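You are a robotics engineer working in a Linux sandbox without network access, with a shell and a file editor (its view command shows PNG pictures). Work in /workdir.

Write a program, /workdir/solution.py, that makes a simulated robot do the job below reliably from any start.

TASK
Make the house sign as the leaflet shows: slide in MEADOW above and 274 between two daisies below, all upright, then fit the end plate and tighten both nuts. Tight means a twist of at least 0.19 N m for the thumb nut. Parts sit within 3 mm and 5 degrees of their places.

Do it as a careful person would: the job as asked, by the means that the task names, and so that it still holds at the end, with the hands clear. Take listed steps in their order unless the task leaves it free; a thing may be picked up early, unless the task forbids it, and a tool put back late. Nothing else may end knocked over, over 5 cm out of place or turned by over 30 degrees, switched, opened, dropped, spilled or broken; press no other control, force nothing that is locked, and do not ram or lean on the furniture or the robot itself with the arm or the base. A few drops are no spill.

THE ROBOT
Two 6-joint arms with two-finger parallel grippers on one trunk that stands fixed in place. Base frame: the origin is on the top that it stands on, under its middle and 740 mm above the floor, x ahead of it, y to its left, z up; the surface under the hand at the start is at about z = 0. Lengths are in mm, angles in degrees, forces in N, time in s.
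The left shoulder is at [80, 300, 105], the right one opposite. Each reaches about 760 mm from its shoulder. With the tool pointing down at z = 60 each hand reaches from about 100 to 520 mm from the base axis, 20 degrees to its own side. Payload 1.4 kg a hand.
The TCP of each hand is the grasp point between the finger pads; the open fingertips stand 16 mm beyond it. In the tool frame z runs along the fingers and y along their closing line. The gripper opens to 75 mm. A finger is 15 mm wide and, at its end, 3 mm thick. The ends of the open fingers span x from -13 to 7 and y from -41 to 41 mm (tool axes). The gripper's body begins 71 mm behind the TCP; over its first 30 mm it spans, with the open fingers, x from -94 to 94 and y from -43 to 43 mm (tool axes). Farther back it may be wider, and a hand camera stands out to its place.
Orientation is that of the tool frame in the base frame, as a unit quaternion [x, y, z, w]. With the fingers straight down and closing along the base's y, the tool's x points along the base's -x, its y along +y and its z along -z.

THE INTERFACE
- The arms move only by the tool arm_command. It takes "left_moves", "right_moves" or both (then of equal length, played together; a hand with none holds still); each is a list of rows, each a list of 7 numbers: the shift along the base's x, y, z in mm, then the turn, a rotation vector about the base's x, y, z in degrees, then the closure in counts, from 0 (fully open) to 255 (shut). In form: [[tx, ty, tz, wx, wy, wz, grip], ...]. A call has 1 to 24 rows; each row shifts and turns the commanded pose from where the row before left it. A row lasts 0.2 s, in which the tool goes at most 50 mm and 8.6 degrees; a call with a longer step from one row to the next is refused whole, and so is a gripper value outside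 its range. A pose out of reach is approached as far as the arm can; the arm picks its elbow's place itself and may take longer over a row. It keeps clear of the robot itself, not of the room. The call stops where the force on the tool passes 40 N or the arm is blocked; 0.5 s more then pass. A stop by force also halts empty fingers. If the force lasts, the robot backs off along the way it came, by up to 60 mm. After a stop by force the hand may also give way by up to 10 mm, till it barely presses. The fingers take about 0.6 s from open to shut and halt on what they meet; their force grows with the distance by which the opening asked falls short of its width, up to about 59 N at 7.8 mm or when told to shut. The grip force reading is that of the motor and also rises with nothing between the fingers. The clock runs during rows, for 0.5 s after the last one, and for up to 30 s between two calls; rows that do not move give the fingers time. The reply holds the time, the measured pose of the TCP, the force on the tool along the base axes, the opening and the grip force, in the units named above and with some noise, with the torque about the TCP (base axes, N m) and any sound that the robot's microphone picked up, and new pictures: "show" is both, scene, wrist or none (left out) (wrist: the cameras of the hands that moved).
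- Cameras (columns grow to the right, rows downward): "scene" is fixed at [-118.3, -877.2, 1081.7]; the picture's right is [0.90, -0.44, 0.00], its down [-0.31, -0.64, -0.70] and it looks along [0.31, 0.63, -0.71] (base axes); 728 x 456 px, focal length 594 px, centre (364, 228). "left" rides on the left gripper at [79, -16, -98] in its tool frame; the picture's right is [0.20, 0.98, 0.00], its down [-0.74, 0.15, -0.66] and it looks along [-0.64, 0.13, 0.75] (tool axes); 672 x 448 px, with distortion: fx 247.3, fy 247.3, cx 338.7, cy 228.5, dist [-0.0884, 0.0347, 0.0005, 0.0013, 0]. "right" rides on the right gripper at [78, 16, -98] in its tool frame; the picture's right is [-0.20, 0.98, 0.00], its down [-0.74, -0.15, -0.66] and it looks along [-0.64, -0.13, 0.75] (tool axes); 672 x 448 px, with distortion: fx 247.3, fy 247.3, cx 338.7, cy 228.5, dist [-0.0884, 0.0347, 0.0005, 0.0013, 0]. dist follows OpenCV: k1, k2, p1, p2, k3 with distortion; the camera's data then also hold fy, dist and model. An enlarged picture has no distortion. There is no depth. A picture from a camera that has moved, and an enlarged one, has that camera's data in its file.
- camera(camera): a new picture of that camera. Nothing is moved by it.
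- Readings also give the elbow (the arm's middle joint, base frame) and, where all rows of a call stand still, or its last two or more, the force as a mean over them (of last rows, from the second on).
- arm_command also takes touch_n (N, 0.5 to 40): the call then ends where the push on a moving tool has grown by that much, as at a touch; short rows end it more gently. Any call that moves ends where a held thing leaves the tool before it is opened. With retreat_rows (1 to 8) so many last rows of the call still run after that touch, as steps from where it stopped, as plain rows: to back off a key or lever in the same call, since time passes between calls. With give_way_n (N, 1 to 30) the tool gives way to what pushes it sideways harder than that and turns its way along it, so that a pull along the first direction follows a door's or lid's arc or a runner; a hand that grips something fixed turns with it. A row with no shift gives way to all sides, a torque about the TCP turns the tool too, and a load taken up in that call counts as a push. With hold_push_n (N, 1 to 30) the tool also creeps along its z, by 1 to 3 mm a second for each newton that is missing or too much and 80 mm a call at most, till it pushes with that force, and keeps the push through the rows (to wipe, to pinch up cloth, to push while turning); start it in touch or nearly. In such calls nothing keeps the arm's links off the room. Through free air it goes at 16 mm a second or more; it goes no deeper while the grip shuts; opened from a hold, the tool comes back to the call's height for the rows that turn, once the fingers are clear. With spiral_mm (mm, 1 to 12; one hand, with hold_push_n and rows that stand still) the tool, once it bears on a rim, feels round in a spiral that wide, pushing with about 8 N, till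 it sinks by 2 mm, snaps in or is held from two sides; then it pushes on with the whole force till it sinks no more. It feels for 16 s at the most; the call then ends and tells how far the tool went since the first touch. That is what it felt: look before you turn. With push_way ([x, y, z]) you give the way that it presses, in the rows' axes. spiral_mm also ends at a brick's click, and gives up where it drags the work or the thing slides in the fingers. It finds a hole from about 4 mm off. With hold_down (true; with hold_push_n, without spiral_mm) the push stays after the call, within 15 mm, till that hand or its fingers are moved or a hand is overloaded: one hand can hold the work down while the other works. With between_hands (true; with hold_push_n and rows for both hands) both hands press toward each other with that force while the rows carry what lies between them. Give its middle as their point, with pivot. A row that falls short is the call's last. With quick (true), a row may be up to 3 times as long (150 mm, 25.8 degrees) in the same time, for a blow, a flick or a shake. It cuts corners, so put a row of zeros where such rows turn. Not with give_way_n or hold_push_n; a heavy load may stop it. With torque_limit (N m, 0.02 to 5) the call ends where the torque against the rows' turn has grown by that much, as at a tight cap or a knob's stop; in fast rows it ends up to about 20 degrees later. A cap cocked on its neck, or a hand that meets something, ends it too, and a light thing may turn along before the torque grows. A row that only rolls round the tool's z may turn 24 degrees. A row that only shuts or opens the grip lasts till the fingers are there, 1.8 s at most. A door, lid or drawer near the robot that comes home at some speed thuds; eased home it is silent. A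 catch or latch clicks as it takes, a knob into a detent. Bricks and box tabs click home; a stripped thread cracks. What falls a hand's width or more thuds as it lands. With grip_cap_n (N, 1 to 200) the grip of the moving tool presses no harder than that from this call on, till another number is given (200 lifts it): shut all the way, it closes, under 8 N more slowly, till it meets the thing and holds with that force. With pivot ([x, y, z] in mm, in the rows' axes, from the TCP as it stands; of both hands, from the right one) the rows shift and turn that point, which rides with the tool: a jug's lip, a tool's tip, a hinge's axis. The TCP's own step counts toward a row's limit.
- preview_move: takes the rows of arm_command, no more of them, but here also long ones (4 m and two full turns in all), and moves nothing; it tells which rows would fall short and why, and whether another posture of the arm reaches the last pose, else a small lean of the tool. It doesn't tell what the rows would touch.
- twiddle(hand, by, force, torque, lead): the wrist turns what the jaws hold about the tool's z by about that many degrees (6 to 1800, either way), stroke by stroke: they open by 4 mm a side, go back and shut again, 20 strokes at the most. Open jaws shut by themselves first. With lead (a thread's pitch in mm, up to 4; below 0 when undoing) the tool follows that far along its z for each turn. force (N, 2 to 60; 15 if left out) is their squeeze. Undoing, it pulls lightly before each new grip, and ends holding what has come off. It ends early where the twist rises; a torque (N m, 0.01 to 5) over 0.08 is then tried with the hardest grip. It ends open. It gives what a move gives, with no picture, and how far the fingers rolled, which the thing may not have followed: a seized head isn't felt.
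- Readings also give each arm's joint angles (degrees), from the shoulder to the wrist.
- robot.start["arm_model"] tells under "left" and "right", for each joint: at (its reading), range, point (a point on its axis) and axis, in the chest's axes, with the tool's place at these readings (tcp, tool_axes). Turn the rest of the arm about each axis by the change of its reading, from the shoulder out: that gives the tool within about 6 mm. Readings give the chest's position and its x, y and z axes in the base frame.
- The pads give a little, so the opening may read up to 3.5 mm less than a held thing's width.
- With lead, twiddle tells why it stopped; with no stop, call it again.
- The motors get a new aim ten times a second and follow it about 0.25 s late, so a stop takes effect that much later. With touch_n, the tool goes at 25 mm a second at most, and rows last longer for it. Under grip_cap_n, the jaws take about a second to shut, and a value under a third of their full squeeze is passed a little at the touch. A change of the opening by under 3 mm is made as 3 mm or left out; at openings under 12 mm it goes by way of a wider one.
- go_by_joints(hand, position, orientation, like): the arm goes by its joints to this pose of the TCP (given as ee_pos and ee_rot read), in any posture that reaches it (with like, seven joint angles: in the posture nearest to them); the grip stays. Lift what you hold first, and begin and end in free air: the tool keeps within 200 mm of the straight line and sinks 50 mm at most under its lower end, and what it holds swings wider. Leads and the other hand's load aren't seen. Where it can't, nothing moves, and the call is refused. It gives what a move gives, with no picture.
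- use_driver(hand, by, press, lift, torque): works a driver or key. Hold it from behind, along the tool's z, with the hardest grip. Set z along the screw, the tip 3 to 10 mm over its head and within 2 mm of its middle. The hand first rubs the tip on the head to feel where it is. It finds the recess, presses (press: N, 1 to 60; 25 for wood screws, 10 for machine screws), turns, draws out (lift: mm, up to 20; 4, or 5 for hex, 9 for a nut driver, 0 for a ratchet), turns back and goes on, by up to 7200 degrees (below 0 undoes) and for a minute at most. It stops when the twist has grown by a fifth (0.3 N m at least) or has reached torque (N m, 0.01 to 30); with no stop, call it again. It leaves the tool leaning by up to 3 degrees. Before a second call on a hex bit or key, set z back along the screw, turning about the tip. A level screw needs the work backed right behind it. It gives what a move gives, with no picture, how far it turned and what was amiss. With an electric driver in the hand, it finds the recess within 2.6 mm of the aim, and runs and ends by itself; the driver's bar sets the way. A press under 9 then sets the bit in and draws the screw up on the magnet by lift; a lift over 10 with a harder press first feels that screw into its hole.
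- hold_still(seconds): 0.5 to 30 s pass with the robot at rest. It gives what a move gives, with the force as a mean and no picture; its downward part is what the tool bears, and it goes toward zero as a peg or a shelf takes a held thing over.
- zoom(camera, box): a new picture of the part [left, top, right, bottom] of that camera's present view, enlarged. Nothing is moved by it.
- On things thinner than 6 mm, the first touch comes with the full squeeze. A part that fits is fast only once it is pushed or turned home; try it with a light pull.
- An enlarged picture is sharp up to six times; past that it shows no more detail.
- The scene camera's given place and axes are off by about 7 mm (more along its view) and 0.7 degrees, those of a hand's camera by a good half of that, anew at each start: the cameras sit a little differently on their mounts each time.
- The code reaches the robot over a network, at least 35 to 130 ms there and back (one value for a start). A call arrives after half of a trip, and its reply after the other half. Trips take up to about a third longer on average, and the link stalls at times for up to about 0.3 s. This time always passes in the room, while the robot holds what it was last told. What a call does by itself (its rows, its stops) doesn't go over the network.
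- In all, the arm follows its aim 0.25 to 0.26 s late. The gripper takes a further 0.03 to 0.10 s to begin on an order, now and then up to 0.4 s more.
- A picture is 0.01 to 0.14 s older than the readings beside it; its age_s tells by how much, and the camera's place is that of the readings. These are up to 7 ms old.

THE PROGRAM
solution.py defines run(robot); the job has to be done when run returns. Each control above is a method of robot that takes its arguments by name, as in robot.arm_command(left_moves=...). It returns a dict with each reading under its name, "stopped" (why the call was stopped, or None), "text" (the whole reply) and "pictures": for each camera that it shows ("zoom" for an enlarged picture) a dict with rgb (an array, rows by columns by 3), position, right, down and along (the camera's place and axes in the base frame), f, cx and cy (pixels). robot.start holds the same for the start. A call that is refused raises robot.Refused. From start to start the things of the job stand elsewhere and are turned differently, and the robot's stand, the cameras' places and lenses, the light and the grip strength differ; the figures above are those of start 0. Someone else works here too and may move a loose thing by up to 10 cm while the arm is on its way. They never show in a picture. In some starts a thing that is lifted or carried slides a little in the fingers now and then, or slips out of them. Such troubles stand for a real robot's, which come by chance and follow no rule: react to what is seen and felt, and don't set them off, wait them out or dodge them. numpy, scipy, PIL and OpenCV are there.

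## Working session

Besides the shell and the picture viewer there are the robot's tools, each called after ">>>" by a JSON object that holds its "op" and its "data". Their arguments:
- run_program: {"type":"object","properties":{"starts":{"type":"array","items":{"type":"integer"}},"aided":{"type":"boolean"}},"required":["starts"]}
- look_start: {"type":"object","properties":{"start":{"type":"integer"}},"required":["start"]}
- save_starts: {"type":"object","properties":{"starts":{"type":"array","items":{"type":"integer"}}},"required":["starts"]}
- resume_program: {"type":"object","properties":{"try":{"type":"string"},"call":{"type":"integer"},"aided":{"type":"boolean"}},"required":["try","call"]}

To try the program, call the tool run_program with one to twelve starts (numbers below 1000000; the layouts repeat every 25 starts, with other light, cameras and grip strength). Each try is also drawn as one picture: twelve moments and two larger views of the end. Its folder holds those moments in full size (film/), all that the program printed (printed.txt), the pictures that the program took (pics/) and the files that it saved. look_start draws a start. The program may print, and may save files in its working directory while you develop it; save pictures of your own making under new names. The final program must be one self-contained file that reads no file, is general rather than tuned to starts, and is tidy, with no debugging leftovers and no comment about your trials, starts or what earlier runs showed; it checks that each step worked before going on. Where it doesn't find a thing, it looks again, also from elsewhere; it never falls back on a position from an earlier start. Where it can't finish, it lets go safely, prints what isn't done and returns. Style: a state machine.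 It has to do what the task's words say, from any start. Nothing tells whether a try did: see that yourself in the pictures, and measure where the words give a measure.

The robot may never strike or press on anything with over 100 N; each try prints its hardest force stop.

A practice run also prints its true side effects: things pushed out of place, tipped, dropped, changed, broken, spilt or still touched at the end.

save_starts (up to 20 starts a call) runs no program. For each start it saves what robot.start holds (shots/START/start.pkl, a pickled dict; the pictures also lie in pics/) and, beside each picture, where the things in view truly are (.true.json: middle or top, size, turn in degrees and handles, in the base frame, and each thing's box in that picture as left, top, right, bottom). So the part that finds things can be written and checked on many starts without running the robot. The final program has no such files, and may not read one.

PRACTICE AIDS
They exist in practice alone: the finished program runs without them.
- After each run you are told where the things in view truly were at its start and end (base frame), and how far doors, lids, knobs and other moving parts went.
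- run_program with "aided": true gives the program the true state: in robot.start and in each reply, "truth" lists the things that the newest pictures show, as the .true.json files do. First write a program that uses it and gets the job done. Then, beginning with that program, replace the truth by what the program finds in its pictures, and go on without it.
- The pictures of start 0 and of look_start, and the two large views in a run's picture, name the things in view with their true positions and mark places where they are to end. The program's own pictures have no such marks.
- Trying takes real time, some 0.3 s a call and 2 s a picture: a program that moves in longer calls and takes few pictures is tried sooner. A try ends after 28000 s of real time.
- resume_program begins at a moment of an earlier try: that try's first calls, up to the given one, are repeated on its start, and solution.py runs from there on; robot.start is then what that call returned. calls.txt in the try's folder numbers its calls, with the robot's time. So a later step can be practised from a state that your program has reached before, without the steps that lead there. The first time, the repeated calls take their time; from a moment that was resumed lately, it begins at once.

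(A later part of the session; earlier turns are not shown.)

```bash
cd /workdir; cat src/f_world.py src/g_plan.py
```

```text
# ---------------------------------------------------------------- what is known of the table

SYMMETRY = {"plate": 180, "nut": 0.001}
CELL = 5.0
MAP_X, MAP_Y = np.arange(-150, 850, CELL), np.arange(-900, 900, CELL)


def motions(T):
    """The six small motions of a frame, as rows of shift, spin and a point on the spin's axis."""
    return np.c_[np.kron(np.eye(2), T[:3, :3].T), np.tile(T[:3, 3], (6, 1))]


def felt_at(T, rows):
    """The twists that such motions give to a pose, as columns."""
    shifts = rows[:, :3] + np.cross(np.radians(rows[:, 3:6]), T[:3, 3] - rows[:, 6:])
    return np.c_[shifts @ T[:3, :3], rows[:, 3:6] @ T[:3, :3]].T


class HandEye:
    """A hand camera at the moment of one picture."""
    UNSTEADY = np.array([1, 1, 1, 0.2, 0.2, 0.2])

    def __init__(self, arm):
        self.owner, self.q, self.terms, self.known_for = arm, arm.q, arm.error_terms(arm.q), None

    def camera(self):
        arm = self.owner
        if self.known_for is not arm.error:
            links = arm.footing() @ arm.chain(self.q + (self.terms * arm.error[:18].reshape(3, 6)).sum(0))
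            tool = links[-1] @ twist(arm.error[18:24])
            joints = np.tile([motions(link)[3 + axis] for link, axis in zip(links, JOINT_AXES)], (3, 1))
            joints[:, 3:6] *= self.terms.reshape(18, 1)
            self.motions = np.vstack([joints, motions(tool), motions(shift(*arm.base))])
            self.pose, self.known_for = tool @ arm.mount, arm.error
        return self.pose


class SceneEye:
    """The fixed camera, with the error of its given pose."""
    UNSTEADY = np.array([1, 1, 3, 0.05, 0.05, 0.05])
    ERROR_MEAN, ERROR_SPREAD = np.zeros(6), np.array([6, 6, 12, 0.6, 0.6, 0.6])

    def __init__(self, picture):
        axes = Rotation.from_matrix(np.c_[picture["right"], picture["down"], picture["along"]]).as_matrix()
        self.given, self.error, self.owner = pose(axes, picture["position"]), np.zeros(6), self
        self.motions = motions(self.given)

    def camera(self):
        return self.given @ twist(self.error)


class Mark:
    """A thing at one place of rest, with the fits that show it there."""

    def __init__(self, label, T):
        self.label, self.pose, self.sightings = label, flat(T[0, 3], T[1, 3], yaw_of(T)), []

    def facing(self, T):
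        """Of the poses that look alike, the one nearest to T."""
        period = SYMMETRY.get(self.label, 360)
        return self.pose @ turn(2, period * np.round((yaw_of(T) - yaw_of(self.pose)) / period))

    def matches(self, T, within):
        return apart(self.pose, T) < within and abs(wrap(yaw_of(T) - yaw_of(self.facing(T)))) < 3 + within / 4

    def add(self, fit):
        wobble = felt_at(fit.pose, motions(fit.eye.camera())) * fit.eye.UNSTEADY
        floor = np.array([0.3, 0.3, 0.3 + 0.004 * length(fit.in_camera[:3, 3]), 0.3, 0.3, 0.1])
        spread = inv(fit.information + 1e-4 * np.eye(6)) + wobble @ wobble.T + np.diag(floor ** 2)
        self.sightings = self.sightings[:20] + self.sightings[20:][-50:] + [(fit, inv(spread))]


def calibrate(owners, marks, rounds):
    """Adjust the errors of the arms and of the scene camera, and the marks, until all sightings agree."""
    edges = np.cumsum([0] + [len(owner.error) for owner in owners])
    parts, n = {owner: slice(a, b) for owner, a, b in zip(owners, edges, edges[1:])}, edges[-1]
    stiffness = np.concatenate([owner.ERROR_SPREAD for owner in owners]) ** -2.0
    for _ in range(rounds):
        A, followers = np.diag(stiffness), []
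        b = stiffness * np.concatenate([owner.ERROR_MEAN - owner.error for owner in owners])
        for mark in marks:
            N, g = np.diag(np.r_[np.zeros(n), [1e-6] * 3]), np.zeros(n + 3)
            for fit, weight in mark.sightings:
                eye, seen = fit.eye, fit.pose
                T = mark.facing(seen)
                residual, J = untwist(inv(T) @ seen), np.zeros((6, n + 3))
                J[:, parts[eye.owner]] = felt_at(T, eye.motions)
                J[:2, n:n + 2], J[5, n + 2] = -T[:2, :2].T, -1
                weighted = J.T @ weight / (1 + residual @ weight @ residual / 12)
                N, g = N + weighted @ J, g - weighted @ residual
            K = np.linalg.solve(N[n:, n:], np.c_[N[n:, :n], g[n:]])
            A, b = A + N[:n, :n] - N[:n, n:] @ K[:, :n], b + g[:n] - N[:n, n:] @ K[:, n]
            followers.append(K)
        step = np.linalg.solve(A, b)
        for owner in owners:
            owner.error = owner.error + step[parts[owner]]
        for mark, K in zip(marks, followers):
            dx, dy, dyaw = K[:, n] - K[:, :n] @ step
            mark.pose = shift(dx, dy) @ mark.pose @ turn(2, dyaw)


def disc(radius):
    size = 2 * round(radius / CELL) + 1
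    return cv2.getStructuringElement(cv2.MORPH_ELLIPSE, (size, size))


def distance_to(mask):
    return CELL * cv2.distanceTransform(np.uint8(~mask), cv2.DIST_L2, cv2.DIST_MASK_PRECISE)


def cells(points):
    """Map indices of points."""
    return tuple(np.clip(np.round((points[..., k] - axis[0]) / CELL), 0, len(axis) - 1).astype(int)
                 for k, axis in enumerate((MAP_X, MAP_Y)))


def footprint(T, half):
    local = (np.dstack(np.meshgrid(MAP_X, MAP_Y, indexing="ij")) - T[:2, 3]) @ levelled(T)[:2, :2]
    return (np.abs(local) < half).all(-1)


def mosaic(views, bare):
    """The table from above with colours counted from those of the `bare` cells, and where it is wood."""
    looks, wood = np.zeros((2, *bare.shape), np.float32)
    total = np.zeros((*bare.shape, 3), np.float32)
    for view in views:
        colour, seen = view.plan(inv(view.camera), MAP_X, MAP_Y)
        slant = np.hypot(MAP_X[:, None] - view.camera[0, 3], MAP_Y - view.camera[1, 3]) / view.camera[2, 3]
        seen &= slant < 2.4
        if (seen & bare).sum() > 150:
            colour[..., 2] += colour[..., 1] / 2
            colour -= np.median(colour[seen & bare], 0)
            weight = seen * (1 + slant ** 2) ** -1.5
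            looks += weight
            total += weight[..., None] * np.clip(colour, -0.6, 0.6)
            wood += weight * ((np.abs(colour[..., 2] - 0.05) < 0.125) & (np.abs(colour[..., 0] + 0.12) < 0.58))
    plan = Plan(total / np.maximum(looks, 1e-6)[..., None], looks > 0, MAP_X, MAP_Y)
    return plan, cv2.medianBlur(np.uint8(wood > 0.35 * looks), 3) > 0


class Room:
    """Where the table is bare, and how high all that is not part of the job may stand."""

    def __init__(self, wood, world):
        arms, marks, things = world.arms, world.marks, world.covered(14)
        chest = np.mean([arm.base for arm in arms], 0)
        feet = np.any([footprint(shift(*arm.base), (40, 110)) for arm in arms], 0)
        stand = footprint(shift(chest[0] - 30, chest[1]), (110, 330)) | feet
        parts = cv2.connectedComponents(cv2.morphologyEx(np.uint8(wood | things), cv2.MORPH_OPEN, disc(12)))[1]
        table = np.isin(parts, parts[things]) & (parts > 0)
        _, parts, sizes, _ = cv2.connectedComponentsWithStats(np.uint8(~table & ~stand))
        tall = (parts > 0) & (sizes[parts, cv2.CC_STAT_AREA] * CELL ** 2 > 12000)
        depth = distance_to(~tall) - distance_to(tall)
        self.heights = np.maximum(np.minimum(3 * (depth + 30), 12 * (depth + 6)), 10 * (~table & ~stand))
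        for place, radius, height in [((0, 0), 60, 400)] + [(arm.base, 58, 170) for arm in arms]:
            self.heights[np.hypot(MAP_X[:, None] - place[0], MAP_Y - place[1]) < radius] = height
        among = np.zeros(wood.shape, np.uint8)
        places = np.c_[cells(np.array([mark.pose[:2, 3] for mark in marks]))[::-1]]
        cv2.fillConvexPoly(among, cv2.convexHull(places.astype(np.int32)), 1)
        self.table, self.bare = table, table & ~feet & (self.heights < 1) & (distance_to(among > 0) < 45)

    def intrusion(self, points):
        """Mean depth of points (..., n, 3) under those heights."""
        return np.clip(self.heights[cells(points)] - np.maximum(points[..., 2], 0), 0, 200).mean(-1)


ROUGH, NEAR, ASKEW = (10, 10, 25, 3, 3, 8), (8, 8, 4, 1, 1, 8), (8, 8, 10, 15, 15, 8)


class World:
    """The arms, the cameras, and the marks of all things that have been found."""

    def __init__(self, robot):
        self.robot, self.arms = robot, [Arm(robot, "left"), Arm(robot, "right")]
        self.scene = SceneEye(robot.start["pictures"]["scene"])
        self.marks, self.former, self.room = [], [], None
        self.lenses = {arm: View(robot.start["pictures"][arm.name], None) for arm in self.arms}

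    def look(self, arm=None, box=None):
        """A new view of a hand camera or of the scene camera, whole or a box of it enlarged."""
        name = arm.name if arm else "scene"
        reply = self.robot.camera(camera=name) if box is None else self.robot.zoom(camera=name, box=box)
        picture = reply["pictures"][name if box is None else "zoom"]
        if not arm:
            return View(picture, self.scene)
        if arm.name + "_ee_pos" in reply:
            arm.read(reply)
        view = View(picture, HandEye(arm))
        hide_hand(view, arm.mount, arm.gap)
        return view

    def find_mount(self, arm, wide, close):
        """Find the camera's place on the hand from views of the open fingers, and mask them anew."""
        for view in wide + close:
            view.free[:] = 1
        nominal = nominal_mount(arm.side)
        mounts = [untwist(inv(nominal) @ T) for T in (find_mount(view, arm.side) for view in wide) if T is not None]
        if not mounts:
            raise Setback(f"the {arm.name} camera does not show its fingers")
        arm.mount, arm.error = nominal @ twist(np.median(mounts, 0)), arm.error.copy()
        for view in wide + close:
            hide_hand(view, arm.mount, OPEN)

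    def close_up(self, arm, points):
        """An enlarged view that holds some points, as far as the camera sees them."""
        lens = self.lenses[arm]
        uv = np.clip(lens.pixels(apply(inv(arm.tool() @ arm.mount), points)), 0, lens.size)
        half = min(max((np.ptp(uv, axis=0) / lens.size).max(), 0.2), 0.8) * lens.size / 2
        middle = np.clip((uv.min(0) + uv.max(0)) / 2, half, lens.size - half)
        return self.look(arm, np.round(np.r_[middle - half, middle + half]).astype(int).tolist())

    @property
    def frame(self):
        return self.all("frame")[0]

    def all(self, label):
        return sorted((mark for mark in self.marks if mark.label == label), key=lambda mark: -len(mark.sightings))

    def note(self, fit, within):
        """Add a fit to the mark that it matches, or else to a new one."""
        mark = next((mark for mark in self.all(fit.label) if mark.matches(fit.pose, within)), None)
        if mark is None:
            mark = Mark(fit.label, fit.pose)
            self.marks.append(mark)
        mark.add(fit)
        return mark

    def retire(self, mark):
        """The thing has left this place; its sightings still serve the calibration."""
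        if mark in self.marks:
            self.marks.remove(mark)
            self.former += [mark] * (len(mark.sightings) > 1)

    def calibrate(self, rounds=2):
        calibrate([*self.arms, self.scene], [mark for mark in self.marks + self.former if mark.sightings], rounds)

    def take_in_tiles(self, views):
        """Find the tiles in views, calibrating as they come, and sort the fits anew at the end."""
        for view in views:
            for fit in find(view, "M", view.camera[:2, 3], 2.4 * view.camera[2, 3], ROUGH):
                self.note(fit, 50)
            self.calibrate()
        fits = [fit for mark in self.marks if mark.label in WIDTHS for fit, _ in mark.sightings]
        self.marks = [mark for mark in self.marks if mark.label not in WIDTHS]
        for fit in sorted(fits, key=lambda fit: length(fit.in_camera[:3, 3])):
            if all(mark.matches(fit.pose, 35) for mark in self.marks if apart(mark.pose, fit.pose) < 35):
                self.note(fit, 35)
        self.calibrate(4)

    def covered(self, margin):
        return np.any([footprint(mark.pose, SHAPES[mark.label].half + margin) for mark in self.marks], 0)

    def take_in_others(self, plan, views, label, count):
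        """Mark the places on a plan that the views best bear out as a frame, a plate or a nut."""
        places = plan.without(self.covered(3)).spot(label)
        places += [place @ turn(2, 180) for place in places if label == "frame"]
        borne = [list(filter(None, (fit_thing(view, label, place, (10, 10, 8, 1.5, 1.5, 5)) for view in views)))
                 for place in places]
        borne = [fits for fits in borne if any(fit.share > 0.82 for fit in fits)]
        for fits in sorted(borne, key=lambda fits: -sum(fit.share - 0.6 for fit in fits))[:count]:
            mark = Mark(label, max(fits, key=lambda fit: fit.count).pose)
            self.marks.append(mark)
            for fit in fits:
                if mark.matches(fit.pose, 20):
                    mark.add(fit)
        self.calibrate()

    def draw_map(self, views, labels):
        """From a mosaic of views, find the things that are no tiles, and the room."""
        tiles = [mark for mark in self.marks if mark.label in WIDTHS]
        if not tiles:
            raise Setback("no tile has been found")
        near, on = (np.any([footprint(tile.pose, reach) for tile in tiles], 0) for reach in (70, 40))
        plan, wood = mosaic(views, near & ~on)
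        for label in labels:
            missing = (2 if label == "nut" else 1) - len(self.all(label))
            if missing > 0:
                self.take_in_others(plan, views, label, missing)
        self.room = Room(wood, self)


def inside(mark, T, margin):
    """Whether a pose lies over a thing's footprint."""
    return (np.abs((inv(levelled(mark.pose)) @ T)[..., :2, 3]) < SHAPES[mark.label].half + margin).all(-1)


# ---------------------------------------------------------------- planning

TRAVEL = 54.0
BAY_X = 131.0
LEANS = (-30, -15, 0, 15, 30, 41)
REGRASP = 3.0
PAD = np.array([0, 0, 12.0])
HAND_BULK = np.vstack([grid((-94, -55, -15, 14), (-43, 0, 43), (-71,)), grid((-94, -44, 6), (-43, 43), (-110,)),
                       grid((55, 97), (-32, 32), (-80, -118)), grid((-84, -4), (-40, 40), (-165, -225))])


def hand_points(gap):
    return np.vstack([finger_hull(1, gap), finger_hull(-1, gap), HAND_BULK])


def above(T, height):
    """The pose raised or lowered to a height."""
    return shift(z=height - T[..., 2, 3]) @ T


class Step:
    """One part of the job: where it is laid in the frame, and where it ends."""

    def __init__(self, label, laid, final=None, last=False):
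        self.label, self.laid, self.final, self.last = label, laid, laid if final is None else final, last

    def __str__(self):
        return {"plate": "the end plate", "nut": "a thumb nut"}.get(self.label, f"the {self.label} tile")


def leaflet_steps():
    steps = []
    for y, row in ((CHANNEL_Y, "MEADOW"), (-CHANNEL_Y, ("daisy", "2", "7", "4", "daisy"))):
        for k, label in enumerate(row):
            final = shift(WIDTHS[label] * (k + 0.5) - CHANNEL_END, y, FLOOR)
            steps.append(Step(label, shift(BAY_X, y, FLOOR), final, k == len(row) - 1))
    steps.append(Step("plate", shift(STUD_X, 0, RAIL_TOP)))
    return steps + [Step("nut", shift(STUD_X, y, STUD_TOP), shift(STUD_X, y, RAIL_TOP + PLATE_THICK))
                    for y in (STUD_Y, -STUD_Y)]


class Grip:
    """A way for one arm to hold a thing: `hold` is the tool's pose in the thing's frame."""

    def __init__(self, arm, label, side, lean):
        self.arm, self.label, self.lean = arm, label, lean
        across = side % 180 == 90
        self.width = {"nut": 2 * NUT_RADIUS, "plate": 14.0}.get(label) or (WIDTHS[label] if across else TILE_LENGTH)
        self.gap = min(self.width + 16, OPEN)
        self.hold = upright(side, lean) @ shift(*-PAD)
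        tips = {"nut": 4.5, "plate": PLATE_THICK + 2.5}.get(label, 2.0)
        self.hold[2, 3] += tips - apply(self.hold, finger_hull(1, self.width))[:, 2].min()
        self.fits_frame = lean == 0 if label == "nut" else across and -15 <= lean <= 30
        self.cost = 0.6 * (lean / 30) ** 2 + 0.5 * (lean < -15)


def grips(arms, label):
    sides = {"nut": range(0, 360, 30), "plate": (90, 270)}.get(label, range(0, 360, 90))
    return [Grip(arm, label, side, lean) for arm in arms for side in sides for lean in LEANS]


class Planner:
    """Chooses grips, places to put a thing down for a new grip, and ways through the air."""

    def __init__(self, world):
        self.world, self.blocked, self.parks = world, [], {}

    def effort(self, arm, tools, gap, lift=TRAVEL):
        """How awkward it is to work at tool poses and `lift` mm over them; infinite out of reach."""
        q = arm.solve(np.stack([tools, shift(z=lift) @ tools]))
        slack = np.minimum(q - JOINT_LOW, JOINT_HIGH - q).min(0)
        cost = 2 * (np.clip(1 - slack / (10, 10, 12, 4, 10, 12), 0, None) ** 2).sum(-1) + 0.3 * (q[0, ..., 5] / 116) ** 2
        cost += 0.05 * np.clip(-q[..., 1].min(0) - 10, 0, None)
        cost += 0.3 * self.world.room.intrusion(apply(tools, hand_points(gap)))
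        other = next(other for other in self.world.arms if other is not arm)
        parked = np.linspace(other.base, other.tool(self.parks[other])[:3, 3], 5)[:, :2]
        cost += 0.04 * np.clip(240 - length(tools[..., None, :2, 3] - parked).min(-1), 0, None)
        for who, T in self.blocked:
            alike = (length(tools[..., :3, 3] - T[:3, 3]) < 45) & (np.abs(tools - T)[..., :3, :3].max((-1, -2)) < 0.2)
            cost += 4 * alike * (who is arm)
        return np.where(np.isnan(cost), np.inf, cost)

    def crowding(self, tool, gap, mark):
        """How deep the hand would reach into the other things, with a margin."""
        points, depth = apply(tool, hand_points(gap)), 0
        for other in self.world.marks:
            if other is not mark:
                local, boxes = apply(inv(other.pose), points)[:, None], SHAPES[other.label].boxes
                within = np.minimum(local - boxes[:, 0] + (4, 4, 99), boxes[:, 1] - local + (4, 4, 0)).min(2)
                depth += max(within.max(), 0)
        return depth

    def spots(self, label, own):
        """Poses on the bare table where a thing can be put down with room for the fingers."""
        radius = length(SHAPES[label].half) + 18
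        places = shift(*grid(np.arange(100, 700, 25), np.arange(-700, 701, 25)).T)
        free = distance_to(~self.world.room.bare)[cells(places[:, :2, 3])] > radius
        for mark in self.world.marks:
            free &= ~inside(mark, places, radius) | (mark is own)
        kept = []
        for place in places[free]:
            if all(apart(place, other) > 60 for other in kept):
                kept.append(place)
        return (np.reshape(kept, (-1, 1, 4, 4)) @ turn(2, np.arange(0, SYMMETRY.get(label, 360), 30))).reshape(-1, 4, 4)

    def targets(self, step):
        """The poses at which the step's thing may be laid."""
        turns = {"nut": np.arange(0, 360, 30), "plate": (0, 180)}.get(step.label, (0,))
        return self.world.frame.pose @ step.laid @ turn(2, np.array(turns))

    def laying(self, step, grip):
        """Effort of laying the thing in the frame with a grip, and the best pose for it."""
        targets = self.targets(step)
        tools = targets @ grip.hold
        cost = self.effort(grip.arm, tools, grip.width, 35) + grip.cost + (0 if grip.fits_frame else np.inf)
        if step.label == "nut":
            cost += np.nan_to_num(grip.arm.solve(tools)[:, 5] / 60) ** 2
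        return cost.min(), targets[cost.argmin()]

    def relays(self, step, choices, direct, own):
        """Places for a new grip, the effort that remains from each, and that which remains with each grip."""
        spots = self.spots(step.label, own)
        table = np.array([self.effort(grip.arm, spots @ grip.hold, grip.gap) + grip.cost + 2 * (grip.lean > 30)
                          for grip in choices])
        onward = direct
        for _ in range(3):
            rest = REGRASP + (table + onward[:, None]).min(0)
            onward = np.minimum(direct, (table + rest).min(1, initial=np.inf))
        return spots, rest, onward

    def choose_grip(self, step, mark):
        """The best grip on a thing where it lies, and the whole effort of the step with it."""
        choices = grips(self.world.arms, step.label)
        taking = np.array([self.effort(grip.arm, mark.pose @ grip.hold, grip.gap, TRAVEL - mark.pose[2, 3]) + grip.cost
                           for grip in choices])
        for k in np.flatnonzero(np.isfinite(taking)):
            taking[k] += 0.8 * self.crowding(mark.pose @ choices[k].hold, choices[k].gap, mark)
        onward = np.array([self.laying(step, grip)[0] for grip in choices])
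        if (taking + onward).min() > taking.min() + onward.min() + REGRASP:
            onward = self.relays(step, choices, onward, mark)[2]
        return choices[(taking + onward).argmin()], (taking + onward).min()

    def choose_place(self, step, grip):
        """Where to take a held thing: (True, pose in the frame) or (False, pose on the table)."""
        choices = grips(self.world.arms, step.label)
        direct = np.array([self.laying(step, choice)[0] for choice in choices])
        cost, target = self.laying(step, grip)
        if cost < direct.min() + REGRASP:
            return True, target
        spots, rest, _ = self.relays(step, choices, direct, None)
        here = self.effort(grip.arm, spots @ grip.hold, grip.gap) + grip.cost + apart(spots, grip.arm.tool()) / 600
        total = here + np.minimum(rest, 1000)
        if not np.isfinite(min(cost, total.min(initial=np.inf))):
            raise Setback(f"there is no place to take {step} to")
        return (True, target) if cost <= total.min(initial=np.inf) else (False, spots[total.argmin()])

    def way(self, arm, goal, load=()):
        """A path to a posture that keeps the hand and its load off the table and away from tall things."""
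        points, ends = np.vstack([hand_points(arm.gap), *load]), np.array([arm.q, goal])
        tools = arm.tool(ends)
        lows = apply(tools, points)[..., 2].min(1)
        outward = np.c_[np.cos(np.radians(ends[:, 0])), np.sin(np.radians(ends[:, 0]))]
        radii = ((tools[:, :2, 3] - arm.base[:2]) * outward).sum(1)
        routes = [[]] + [arm.solve(shift(*(outward * (radius - radii)[:, None]).T) @ tools) for radius in (200, 280, 360)]
        best = np.inf, None
        for route in routes:
            path = arm.sweep([q for q in route if not np.isnan(q).any()] + [goal])
            trace = arm.tool(path)
            sag = np.clip(min(*lows, TRAVEL) - apply(trace, points)[..., 2].min(1), 0, None)
            raised = arm.solve(shift(z=sag) @ trace)
            path = np.where(np.isnan(raised), path, raised)
            swept = apply(arm.tool(path), points)
            cost = (self.world.room.intrusion(swept).sum() if self.world.room else 0) + 0.15 * len(path)
            cost += np.clip(min(*lows, TRAVEL) - 6 - swept[..., 2].min(1), 0, None).sum()
            best = min(best, (cost, path), key=lambda pair: pair[0])
        return best[1]
```

```bash
cd /workdir; cat src/h_job.py; cat build.py; cat dev/tail.py; cat dev/cfg.json
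```

```text
# ---------------------------------------------------------------- the job

LOOKOUT = np.array([0, 5, 78, 86, 0, 0.0])
INWARD_VIEWS = ((-12, 0), (-25, -90), (-50, 0), (-70, 90))
OUTWARD_VIEWS = ((25, 90), (55, 0), (70, -90))
HAND_BOXES = ([0, 0, 360, 240], [312, 0, 672, 240])
SCENE_BOXES = ([0, 0, 400, 250], [328, 0, 728, 250], [0, 206, 400, 456], [328, 206, 728, 456])
NEEDED = {"frame": 1, "plate": 1, "nut": 2, "daisy": 2, **dict.fromkeys("MEADOW274", 1)}


def lookout(arm, azimuth, roll=0):
    """A high posture; its azimuth and roll count away from the other arm."""
    return LOOKOUT + arm.side * np.array([azimuth, 0, 0, 0, 0, roll])


def note(*words):
    pass


class Job:
    """The state machine. Each state is a method that returns the next state."""

    def __init__(self, robot):
        self.robot, self.world = robot, World(robot)
        self.planner = Planner(self.world)
        self.steps, self.setbacks = leaflet_steps(), 0
        self.mark = self.grip = self.target = self.aim = None
        self.holding = False

    @property
    def step(self):
        return self.steps[0]

    def run(self, state=None):
        state = state or self.survey
        while state:
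            try:
                note("--", state.__name__, self.steps and self.step.label)
                state = state()
            except (Setback, self.robot.Refused) as trouble:
                note("SETBACK", trouble)
                self.setbacks += 1
                if isinstance(trouble, Blocked) and self.aim:
                    self.planner.blocked.append(self.aim)
                state = self.recover if self.setbacks < 4 else None

    # -- moving

    def go(self, arm, posture, load=()):
        arm.regain_step()
        if np.abs(posture - arm.q).max() > 1.5:
            arm.follow(self.planner.way(arm, posture, load))

    def travel(self, arm, tool, load=()):
        """Park the other arm and take this one to a pose in free air."""
        for other in self.world.arms:
            if other is not arm:
                self.go(other, self.planner.parks[other])
        self.aim, posture = (arm, shift(z=-TRAVEL / 2) @ tool), arm.solve(tool)
        if np.isnan(posture).any():
            raise Blocked(f"a pose is beyond the {arm.name} arm's reach")
        self.go(arm, posture, load)

    def rise(self, arm, height=TRAVEL):
        """Straight up, until the fingertips are at a height."""
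        tool = arm.tool()
        lift = height - apply(tool, hand_points(arm.gap))[:, 2].min()
        path = arm.solve(shift(z=np.linspace(0, lift, 6)[1:]) @ tool)
        if lift > 3 and not np.isnan(path).all():
            arm.follow(path[~np.isnan(path[:, 0])], free=False)

    # -- looking

    def measure(self, arm, label, expected, spread=NEAR, hide=None):
        """Look closely at a thing that should be at a pose; its fit, or None."""
        half = SHAPES[label].half + 25
        view = self.world.close_up(arm, apply(expected, corners(box(-half[0], half[0], -half[1], half[1], 0, 10))))
        found = find(view, label, expected[:2, 3], half.max() + 20, spread, expected[2, 3])
        found = [fit for fit in found + [fit_thing(view, label, expected, spread)] if fit and fit.label == label]
        note("measure", label, view, found)
        return min(found, key=lambda fit: apart(fit.pose, expected) - 5 * fit.share, default=None)

    def bay_view(self, arm):
        return self.world.close_up(arm, apply(self.world.frame.pose, corners(box(40, 170, -90, 90, 0, 60))))

    def measure_frame(self, view, hidden_by=()):
        """The frame's pose as this view shows it, with what lies in or over it masked."""
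        frame, free = self.world.frame, view.free.copy()
        for label, T in hidden_by:
            view.hide(apply(inv(view.camera) @ T, corners(SHAPES[label].boxes[0] + [[-2, -2, 0], [2, 2, 0]])))
        fit = fit_thing(view, "frame", frame.pose, (5, 5, 3, 0.4, 0.4, 2))
        view.free = free
        note("frame", view, [fit], fit and untwist(inv(frame.pose) @ fit.pose))
        if not fit:
            raise Setback("the frame is not where it was")
        if not frame.matches(fit.pose, 6):
            self.world.retire(frame)
        self.world.note(fit, 6)
        self.world.calibrate(1)
        return fit.pose

    def measure_hold(self, view):
        """Find how the thing now sits in the fingers."""
        grip, shape = self.grip, SHAPES[self.grip.label]
        expected = inv(grip.arm.mount) @ inv(grip.hold)
        closing = np.abs(grip.hold[:3, 1]) > 0.7
        spread = np.r_[np.where(closing, 0.7, 4), np.where(closing, 4, 0.7)]
        if grip.label == "nut":
            fit = fit_nut(view, expected, (2, 2, 2, 2, 2))
        else:
            fit = view.fit(expected, edge_stages(view, shape, expected, 4, 2, 1, 0.7), spread)
        note("hold", view, [fit])
        if not fit or fit.share < 0.6:
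            raise Setback(f"{self.step} is not seen in the hand")
        note("slid", untwist(grip.hold @ grip.arm.mount @ fit.in_camera))
        grip.hold = inv(grip.arm.mount @ fit.in_camera)
        return fit.pose

    def scan(self, arm, postures):
        """Whole and enlarged views from postures."""
        wide, close = [], []
        for posture in postures:
            self.go(arm, posture)
            wide.append(self.world.look(arm))
            close += [self.world.look(arm, part) for part in HAND_BOXES]
        self.go(arm, self.planner.parks[arm])
        return wide, close

    def clear_air(self, arm, posture):
        return self.world.room.intrusion(apply(arm.tool(posture), hand_points(OPEN))) < 12

    # -- states

    def survey(self):
        """Calibrate the cameras and the arms, and find all the parts and the room around them."""
        world, parks = self.world, self.planner.parks
        for arm in world.arms:
            parks[arm] = lookout(arm, arm.side * arm.q[0])
            arm.want_gap(OPEN)
            self.go(arm, parks[arm])
        wide, close = [world.look()], [world.look(box=part) for part in SCENE_BOXES]
        for arm in world.arms:
            whole, parts = self.scan(arm, [lookout(arm, *view) for view in INWARD_VIEWS])
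            world.find_mount(arm, whole, parts)
            wide, close = wide + whole, close + parts
        world.take_in_tiles(close)
        world.draw_map(wide + close, ("frame",))
        for arm in world.arms:
            postures = [lookout(arm, *view) for view in OUTWARD_VIEWS]
            azimuths = [azimuth for azimuth in range(-10, 51, 10) if self.clear_air(arm, lookout(arm, azimuth))]
            parks[arm] = lookout(arm, max(azimuths)) if azimuths else parks[arm]
            whole, parts = self.scan(arm, list(itertools.takewhile(lambda q: self.clear_air(arm, q), postures)))
            world.take_in_tiles(parts)
            wide, close = wide + whole, close + parts
        world.draw_map(wide + close, ("frame", "plate", "nut"))
        note("marks", *[f"{m.label}:{len(m.sightings)}" for m in world.marks], [parks[a][0] for a in world.arms])
        return self.choose

    def choose(self):
        """Choose the thing for the next step and the grip on it."""
        if not self.steps:
            return self.finish
        plans = [(*self.planner.choose_grip(self.step, mark), mark) for mark in self.world.all(self.step.label)]
        if not plans:
            raise Setback(f"{self.step} has not been found")
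        self.grip, effort, self.mark = min(plans, key=lambda plan: plan[1])
        note("grip", self.grip.arm.name, self.grip.width, self.grip.lean, effort, self.mark.pose[:3, 3])
        if not np.isfinite(effort):
            raise Setback(f"{self.step} is out of reach")
        return self.approach

    def approach(self):
        """Hover over the thing and see that it is still there."""
        arm, mark = self.grip.arm, self.mark
        arm.want_gap(OPEN)
        self.travel(arm, above(mark.pose, TRAVEL) @ self.grip.hold)
        fit = self.measure(arm, mark.label, mark.pose)
        if not fit or not mark.matches(fit.pose, 20):
            self.world.retire(mark)
            view = self.world.look(arm)
            for fit in find(view, mark.label, mark.pose[:2, 3], 170, NEAR):
                self.world.note(fit, 20)
            return self.choose
        mark.add(fit)
        self.world.calibrate(1)
        self.target = levelled(fit.pose)
        self.target = self.target @ turn(2, yaw_of(mark.pose) - yaw_of(mark.facing(fit.pose)))
        note("at", untwist(inv(mark.pose) @ self.target))
        return self.grasp

    def grasp(self):
        grip, arm = self.grip, self.grip.arm
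        tool = self.target @ grip.hold
        arm.want_gap(grip.gap)
        arm.settle(shift(z=16) @ tool, within=1.6)
        arm.follow(arm.straight(tool, pace=6), free=False)
        note("down", *arm.miss(tool))
        if arm.miss(tool)[0][2] > 3.5:
            raise Blocked("the fingers met something on the way down")
        arm.set_gap(0)
        note("gap", arm.gap, grip.width, *arm.miss(tool))
        if not -5 < arm.gap - grip.width < 2:
            raise Setback(f"the fingers missed {self.step}")
        self.world.retire(self.mark)
        self.holding = True
        self.rise(arm)
        return self.carry

    def carry(self):
        """Take the held thing over the frame, or over a place for a new grip."""
        grip = self.grip
        in_frame, self.target = self.planner.choose_place(self.step, grip)
        note("to", in_frame, self.target[:3, 3], yaw_of(self.target))
        load = [apply(inv(grip.hold), corners(SHAPES[grip.label].boxes[0]))]
        self.travel(grip.arm, above(self.target, TRAVEL) @ grip.hold, load)
        if not in_frame:
            return self.put_down
        return {"plate": self.lay_plate, "nut": self.start_nut}.get(grip.label, self.lay_tile)

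    def release(self, by=9):
        arm = self.grip.arm
        arm.set_gap(self.grip.width + by)
        self.holding = False
        self.rise(arm)

    def put_down(self):
        grip, arm = self.grip, self.grip.arm
        self.measure_hold(self.world.close_up(arm, apply(inv(grip.hold) if False else arm.tool() @ inv(grip.hold), corners(SHAPES[grip.label].boxes[0] * 1.5))))
        arm.follow(arm.straight(shift(z=10) @ self.target @ grip.hold))
        arm.follow(arm.straight(shift(z=-1) @ self.target @ grip.hold, pace=4), free=False)
        self.world.marks.append(Mark(grip.label, arm.tool() @ inv(grip.hold)))
        self.release()
        return self.choose

    def lay_tile(self):
        """Lay the tile between the low rails in front of its channel."""
        grip, arm = self.grip, self.grip.arm
        view = self.bay_view(arm)
        held = self.measure_hold(view)
        frame = self.measure_frame(view, [(grip.label, held)])
        tool = frame @ self.step.laid @ grip.hold
        arm.settle(shift(z=7) @ tool)
        note("over", *arm.miss(shift(z=7) @ tool))
        arm.follow(arm.straight(shift(z=-1.5) @ tool, pace=3), free=False)
        note("laid", *arm.miss(tool))
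        self.release()
        return self.slide_tile

    def slide_tile(self):
        """Push the tile, and those before it, along the channel with the shut fingertips."""
        step, arm = self.step, self.grip.arm
        arm.set_gap(OPEN)
        view = self.bay_view(arm)
        fit = fit_thing(view, step.label, self.world.frame.pose @ step.laid, ASKEW)
        note("bay", view, [fit])
        frame = self.measure_frame(view, [(step.label, fit.pose)] if fit else [])
        if fit:
            note("in bay", untwist(inv(frame @ step.laid) @ fit.pose))
        lean = self.grip.lean
        pusher = Grip(arm, step.label, 90 if self.grip.hold[0, 1] < 0 else 270, lean).hold

        def tool(rear, lift=0):
            return frame @ shift(rear + 4, step.laid[1, 3], FLOOR + 2 + lift) @ pusher
        rear = BAY_X + WIDTHS[step.label] / 2
        arm.want_gap(0)
        arm.follow(arm.straight(tool(rear + 7, 30)))
        arm.settle(tool(rear + 7, 10), within=1.5)
        arm.follow(arm.straight(tool(rear + 7), pace=5), free=False)
        end = CHANNEL_END - 4 if step.last else 88
        for stop in (rear - 14, (rear - 14 + end) / 2, end):
            arm.follow(arm.straight(tool(stop), pace=6), free=False)
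            note("push", stop, frame[:3, :3].T @ arm.miss(tool(stop))[0], arm.reply[arm.name + "_wrist_force"])
        arm.follow(arm.straight(tool(end + 9, 1), pace=6), free=False)
        self.rise(arm)
        self.steps.pop(0)
        return self.choose

    def lay_plate(self):
        """Lower the end plate over both studs."""
        grip, arm = self.grip, self.grip.arm
        laid = inv(self.world.frame.pose) @ self.target
        laid = self.step.laid @ turn(2, 180 * round(yaw_of(laid) / 180))
        for _ in range(2):
            view = self.bay_view(arm)
            held = self.measure_hold(view)
            frame = self.measure_frame(view, [("plate", held)])
            tool = frame @ laid @ grip.hold
            arm.settle(shift(z=STUD_TOP - RAIL_TOP + 3) @ tool, within=0.6)
            note("over", *arm.miss(shift(z=STUD_TOP - RAIL_TOP + 3) @ tool))
        for z in (12, -2):
            arm.follow(arm.straight(shift(z=z) @ tool, pace=3), free=False)
            note("down", z, *arm.miss(tool), arm.reply[arm.name + "_wrist_force"])
        self.release(14)
        arm.set_gap(OPEN)
        view = self.bay_view(arm)
        fit = view.fit(inv(view.camera) @ frame @ laid, edge_stages(view, SHAPES["plate"], inv(view.camera) @ frame @ laid, 3, 2, 1), ASKEW)
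        note("plate", view, [fit], untwist(inv(frame @ laid) @ fit.pose))
        self.steps.pop(0)
        return self.choose

    def start_nut(self):
        grip, arm = self.grip, self.grip.arm
        plate = ("plate", self.world.frame.pose @ shift(STUD_X, 0, RAIL_TOP))
        spin = turn(2, yaw_of(inv(self.world.frame.pose) @ self.target))
        for _ in range(2):
            view = self.bay_view(arm)
            held = self.measure_hold(view)
            frame = self.measure_frame(view, [("nut", held), plate])
            tool = frame @ self.step.laid @ spin @ grip.hold
            arm.settle(shift(z=3) @ tool, within=0.6)
            note("over", *arm.miss(shift(z=3) @ tool))
        arm.follow(arm.straight(shift(z=-5) @ tool, pace=2), free=False)
        note("down", *arm.miss(tool), arm.reply[arm.name + "_wrist_force"])
        for by in (360, 1800, 1800, 1800):
            reply = self.robot.twiddle(hand=arm.name, by=by, lead=1.0, torque=0.3)
            arm.read(reply)
            arm.lose_step()
            note("twiddle", *arm.miss(tool), arm.gap, reply["stopped"], {k: v for k, v in reply.items() if not k.startswith(("left", "right", "chest", "text", "pic", "truth"))})
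            note("nut", self.world.close_up(arm, apply(tool, corners(box(-30, 30, -30, 30, 0, 30)))), [])
        self.holding = False
        arm.want_gap(36)
        self.rise(arm)
        self.steps.pop(0)
        return self.choose

    def recover(self):
        for arm in self.world.arms:
            self.rise(arm)
        if self.holding and self.grip.arm.gap > self.grip.width - 5:
            return self.carry
        self.holding = False
        return self.choose

    def finish(self):
        return None


def run(robot):
    Job(robot).run()
"""build.py [extra.py]  -> solution.py from src/*.py (+ a development tail)"""
import glob,sys,re
text=''.join(open(f).read() for f in sorted(glob.glob('/workdir/src/*.py')))
open('/workdir/dev/sol.py','w').write(text+'\n\ndef note(*words):\n    pass\n')
if not sys.argv[1:]:
    text=''.join(l for l in text.splitlines(True) if not l.lstrip().startswith('note(') and not l.rstrip().endswith('# dev'))
if sys.argv[1:]!=['lib']: open('/workdir/solution.py','w').write(text+''.join('\n\n'+open(f).read() for f in sys.argv[1:]))
import sys,os,time; sys.path.insert(0,'/workdir/dev')
from harness import Tap
_log=[None,None,0]
_vinit=View.__init__
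def _vi(s,picture,eye): _vinit(s,picture,eye); s.rgb=np.asarray(picture['rgb'])
View.__init__=_vi
def note(*words):
    out=[]
    for i,w in enumerate(words):
        if isinstance(w,View):
            im=cv2.resize(w.rgb[:,:,::-1],None,fx=1.5,fy=1.5,interpolation=cv2.INTER_CUBIC)
            for f in words[i+1]:
                if f and f.detail:
                    for p,g in zip(w.pixels(apply(f.in_camera,f.detail[0][:,:3])),f.detail[2]): cv2.circle(im,tuple(int(x) for x in ((p+.5)*1.5-.5)*8),7,(0,255,0) if g else (0,0,255),-1,cv2.LINE_AA,3)
            _log[2]+=1; name=f'v{_log[2]:03d}_{words[0]}.jpg'; os.makedirs('dbg',exist_ok=True); cv2.imwrite('dbg/'+name,im); out.append(name[:4])
        elif isinstance(w,list) and all(isinstance(f,Fit) or f is None for f in w): out+=[f'{f.share:.2f}/{f.count}' if f else 'None' for f in w]
        elif isinstance(w,(float,np.floating)): out.append(f'{w:.2f}')
        else: out.append(str(w))
    if words[0]=='--': out.append(f'#{_log[1].count} {time.time()-_t0:.0f}s')
    print(*out,file=_log[0],flush=True)
_t0=time.time()
import pickle,json
class _P(pickle.Pickler):
    def persistent_id(s,o): return 'robot' if o is _log[1] else ('cls',o.__name__) if isinstance(o,type) and globals().get(o.__name__) is o and o.__module__==Job.__module__ else None
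class _U(pickle.Unpickler):
    def persistent_load(s,p): return _log[1] if p=='robot' else globals()[p[1]]
_choose=Job.choose
def choose(self):
    for a in self.world.arms: a.reply={k:v for k,v in a.reply.items() if k!='pictures'}
    if len(self.steps)<=3 or len(self.steps)==14 or DEV.get('all'):
        with open(f'state_{_log[1].count}.pkl','wb') as f: _P(f).dump(self)
    return _choose(self)
Job.choose=choose
DEV=json.load(open('/workdir/dev/cfg.json'))
def run(robot):
    np.set_printoptions(precision=1,suppress=True,linewidth=160); cv2.setNumThreads(1)
    _log[0]=open('log.txt','w'); _log[1]=robot=robot if type(robot).__name__=='Replay' else Tap(robot)
    if DEV.get('state'):
        job=_U(open('/workdir/runs/'+DEV['state'],'rb')).load(); robot.count=int(DEV['state'].split('_')[-1][:-4]); job.setbacks=0
        job.steps=leaflet_steps()[len(leaflet_steps())-len(job.steps):]
        experiment(job) if "experiment" in globals() else job.run(job.choose)
    else: Job(robot).run()
{"state":"016_start18/state_484.pkl"}
```

```bash
cd /workdir; cat dev/x21.py; echo ------; cat dev/g24.py; echo ------; cat dev/g20.py; echo -----; cat dev/harness.py; echo -----; cat dev/lay.py; echo ----; cat dev/mont.py
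```

```text
def truth(job):
    job.robot.camera(camera='scene')
    t=job.robot.truth; things=t if isinstance(t,list) else t['things']
    return ' '.join(f"{k['centre']}/{k['yaw']}/{k['tilt']}" for k in things if 'nut' in k['name'] and k['centre'][2]>10)
def see(self,word,stud=None):
    grip, arm = self.grip, self.grip.arm
    at=self.world.frame.pose@self.step.laid
    view=self.world.close_up(arm,apply(at,corners(box(-35,35,-35,35,-20,30))))
    expected = inv(arm.mount) @ inv(grip.hold)
    nut=fit_nut(view,expected,(2,2,2,2,2)); 
    view.hide(apply(nut.in_camera, np.vstack([circle(0,0,z,13.5,12)[:,:3] for z in (4,13)])))
    fit=fit_slab(view,'closed frame',inv(view.camera)@self.world.frame.pose,(3,3,3,.3,.3,1)) or view.fit(inv(view.camera)@self.world.frame.pose,edge_stages(view,SHAPES['closed frame'],inv(view.camera)@at,3,2,1,.7),(3,3,3,.3,.3,1))
    fits=[nut,fit]
    if stud is None:
        sf=fit_stud(view,fit.in_camera@shift(*self.step.laid[:2,3])); fits.append(sf)
        stud=(inv(fit.in_camera)@sf.in_camera)[:3,3]
    local=inv(fit.in_camera); top=apply(local@nut.in_camera,[[0,0,13]])[0]; eye=local[:3,3]
    ray=eye+(top-eye)*(eye[2]-51)/(eye[2]-top[2])
    note(word,view,fits,'nut',(local@nut.in_camera)[:3,3]-stud,'ray',(ray-stud)[:2],'tilt',tilt_of(local@nut.in_camera),'camz',eye[2],'hold',untwist(grip.hold@arm.mount@nut.in_camera),'fr',untwist(inv(self.world.frame.pose)@fit.pose)[:3],truth(self),arm.reply[arm.name+'_wrist_force'],arm.gap)
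    return nut,fit,stud,(ray-stud)[:2]
def start_nut(self):
    grip, arm = self.grip, self.grip.arm
    spin = turn(2, yaw_of(inv(self.world.frame.pose) @ self.target))
    arm.follow(arm.straight(shift(z=9)@arm.tool()))
    nut,fit,stud,_=see(self,'high'); note('stud',stud)
    grip.hold=inv(arm.mount@nut.in_camera)
    grip.hold=turn(2,0)@grip.hold
    tool = fit.pose @ shift(stud[0],stud[1],STUD_TOP) @ spin @ grip.hold

    arm.settle(shift(z=3) @ tool, within=0.6)
    see(self,'over',stud)

    arm.follow(arm.straight(shift(z=-9) @ tool, pace=2), free=False)
    note("down",*arm.miss(tool))
    axis=shift(*(tool@inv(grip.hold))[:2,3])
    def at(a,z): return axis@shift(z=z)@turn(2,-a)@inv(axis)@tool
    def path(a0,a1,z,pace=8): return arm.solve(np.array([at(a,z) for a in np.linspace(a0,a1,int(abs(a1-a0)/pace)+2)[1:]]))
    def rep(word,a):
        T=arm.tool(); note(word,'lag',wrap(yaw_of(T)-yaw_of(at(a,0))),'off',T[:3,3]-tool[:3,3],'j6',(arm.angles(arm.command)-arm.q)[5],'M',arm.reply[arm.name+'_moment'],'F',arm.reply[arm.name+'_wrist_force'],arm.gap,arm.reply[arm.name+'_grasp_force'],truth(self))
    arm.follow(path(0,180,-8),free=False); rep('first',180)
    for k in range(14):
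        arm.set_gap(37); arm.regain_step()
        arm.follow(path(180,0,-9),free=False); rep('back',0)
        arm.set_gap(0,grip_cap_n=20); rep('shut',0)
        try:
            arm.follow(path(0,180,-9),free=False,torque_limit=0.35); rep('fwd',180)
        except Blocked as e:
            note(e); a=-wrap(yaw_of(arm.tool())-yaw_of(tool)+90)+90; rep('stop',a); note('a',a); break
    for d in (0,2,4,6,8,10,13,16):
        b=min(a+d,195)
        arm.follow(arm.solve(np.array([at(b,-9)]*3)),free=False); rep(f'more {d}',b)
    arm.set_gap(40); rep('open',b); self.rise(arm)
Job.start_nut=start_nut
------
import sys,pickle,time; sys.path.insert(0,'/workdir/dev')
from sol import *
np.set_printoptions(precision=1,suppress=True,linewidth=170)
V=pickle.load(open('/workdir/tmp/frames_015_start18.pkl','rb'))
class E:
    def __init__(s,T): s.T=T
    def camera(s): return s.T
rng=np.random.default_rng(0); tot=[]
for k,v in enumerate(V):
    w=View(v['pic'],E(inv(v['T']))); w.free=v['free'].copy()
    ref=view=w.fit(v['T'],edge_stages(w,SHAPES['frame'],v['T'],2,2,1,1,.7),(5,5,3,.4,.4,2))
    if k==4: ref=max((w.fit(v['T'],edge_stages(w,SHAPES['frame'],v['T'],2,2,1,1,.7),(5,5,3,.4,.4,2),start=v['T']@shift(0,y,z)) for y in(-3,0,3) for z in (0,3)),key=lambda f:f.share)
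    res=[]; t=time.time()
    for j in range(8):
        P=ref.pose@shift(131)@twist(rng.normal(size=6)*[4,4,2,.3,.3,.8])@shift(-131)
        f=fit_thing(w,'frame',P,(5,5,3,.4,.4,2))
        e=length((inv(ref.pose)@f.pose@shift(131,0,14))[:3,3]-[131,0,14]) if f else np.nan
        res.append(f'{e:.1f}/{f.share:.2f}' if f else 'None'); tot.append(e)
    print(k,f'{ref.share:.2f}',*res,f'{(time.time()-t)/8:.2f}s')
tot=np.array(tot); print((tot<1.2).mean(),np.isnan(tot).mean())
------
"""replay runs with their own program and dump the frame views"""
import sys,os,pickle,runpy; sys.path.insert(0,'/workdir/dev')
from harness import Replay
import numpy as np
run=sys.argv[1]; os.makedirs('/workdir/tmp/rp',exist_ok=True); os.chdir('/workdir/tmp/rp')
src=open(f'/workdir/runs/{run}/solution.py').read()
src=src.replace("DEV=json.load(open('/workdir/dev/cfg.json'))","DEV={}")
g={'__name__':'m'}; exec(src,g); out=[]
g['Job'].choose=g.get('_choose',g['Job'].choose)
vi=g['View'].__init__
def _vi(s,p,e): vi(s,p,e); s.pic=p
g['View'].__init__=_vi
ft=g['fit_thing']
def fit_thing(view,label,T,spread):
    f=ft(view,label,T,spread)
    if label=='frame' and spread[0]==5 and f: out.append(dict(pic=view.pic,free=view.free.copy(),T=f.in_camera,expected=np.linalg.inv(view.camera)@T))
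    return f
g['fit_thing']=fit_thing
try: g['run'](Replay(run))
except SystemExit as e: print(e)
pickle.dump(out,open(f'/workdir/tmp/frames_{run}.pkl','wb')); print(len(out))
-----
"""development only: logs all calls and replies"""
import pickle, time, traceback, numpy as np
class Tap:
    def __init__(s, robot):
        s._r=robot; s.start=robot.start; s.Refused=robot.Refused; s.f=open('tap.pkl','wb'); s.count=0
        pickle.dump(dict(robot.start),s.f); s.txt=open('tap.txt','w'); s.truth=robot.start.get('truth')
    def __getattr__(s,name):
        def call(**kw):
            t=time.time()
            try: r=getattr(s._r,name)(**kw)
            except s._r.Refused as e:
                pickle.dump((name,kw,('refused',str(e))),s.f); s.txt.write(f'{s.count} {name} REFUSED {e}\n'); s.count+=1; raise
            s.count+=1; pickle.dump((name,kw,dict(r)),s.f); s.f.flush()
            if r.get('truth'): s.truth=r['truth']
            k={a:(b if 'moves' not in a else len(b)) for a,b in kw.items()}
            extra=[l for l in r['text'].split('\n') if not l.startswith(('left_','right_','chest','time_s'))]
            s.txt.write(f"{s.count} {name} {k} t={r.get('time_s')} real={time.time()-t:.1f} stop={r.get('stopped')} {' | '.join(extra)[:400]}\n"); s.txt.flush()
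            return r
        return call
def load(run):
    f=open(f'/workdir/runs/{run}/tap.pkl','rb'); start=pickle.load(f); calls=[]
    while True:
        try: calls.append(pickle.load(f))
        except (EOFError,pickle.UnpicklingError): return start,calls
class Refused(Exception): pass
class Replay:
    """feeds the logged replies back in order"""
    Refused=Refused
    def __init__(s,run): s.start,s.calls=load(run); s.count=0; s.truth=s.start.get('truth')
    def __getattr__(s,name):
        def call(**kw):
            if s.count>=len(s.calls): raise SystemExit('end of log')
            n,k,r=s.calls[s.count]; s.count+=1
            if n!=name: raise SystemExit(f'diverged at {s.count}: {name} vs {n}')
            if isinstance(r,tuple): raise Refused(r[1])
            if r.get('truth'): s.truth=r['truth']
            return r
        return call
-----
import json,glob,numpy as np,cv2
def truth(s):
    seen={}
    for f in glob.glob(f'/workdir/shots/{s}/pics/*.true.json'):
        for t in json.load(open(f))['things']: seen[(t['name'],tuple(t['centre']))]=t
    return list(seen.values())
if __name__=='__main__':
    ims=[]
    for s in range(25):
        im=np.full((300,400,3),255,np.uint8); px=lambda x,y:(int(200-y/4),int(260-x/4))
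        for y in(300,-300): cv2.circle(im,px(60,y),12,(0,0,0),1); cv2.circle(im,px(60,y),117,(200,200,200),1)
        cv2.circle(im,px(0,0),10,(0,0,0),-1)
        T=truth(s)
        for t in T:
            c=t['centre'];a=np.radians(t['yaw']);w,h=t['size'][:2];R=np.array([[np.cos(a),-np.sin(a)],[np.sin(a),np.cos(a)]])
            P=np.array([px(*(c[:2]+R@[i*w/2,j*h/2])) for i,j in((1,1),(1,-1),(-1,-1),(-1,1))],np.int32)
            n=t['name'];col=(0,0,255) if 'nut' in n else (0,150,0) if 'plate' in n else (90,90,90) if 'frame' in n else (255,0,0)
            cv2.polylines(im,[P],True,col,1)
            if 'frame' in n: cv2.circle(im,px(*(c[:2]+R@[131,0])),4,(0,0,255),-1)
            if 'tile' in n: cv2.line(im,tuple(P[0]),tuple(P[3]),(0,200,255),2)
        cv2.putText(im,f'{s} ({len(T)})',(5,15),0,.5,(0,0,0)); cv2.rectangle(im,(0,0),(399,299),(0,0,0)); ims.append(im)
    cv2.imwrite('tmp/b.png',np.vstack([np.hstack(ims[i:i+5]) for i in range(0,25,5)]))
----
import sys,cv2,numpy as np
out=sys.argv[1]; cols=int(sys.argv[2]); sc=float(sys.argv[3]); fs=sys.argv[4:]
ims=[]
for f in fs:
    im=cv2.imread(f); im=cv2.resize(im,None,fx=sc,fy=sc,interpolation=cv2.INTER_AREA if sc<1 else cv2.INTER_CUBIC)
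    cv2.putText(im,f.split('/')[-1][:-4],(4,14),0,0.45,(0,255,255),1); ims.append(im)
H=max(i.shape[0] for i in ims);W=max(i.shape[1] for i in ims)
rows=(len(ims)+cols-1)//cols
M=np.zeros((rows*H,cols*W,3),np.uint8)
for k,i in enumerate(ims): M[k//cols*H:k//cols*H+i.shape[0],k%cols*W:k%cols*W+i.shape[1]]=i
cv2.imwrite(out,M)
```

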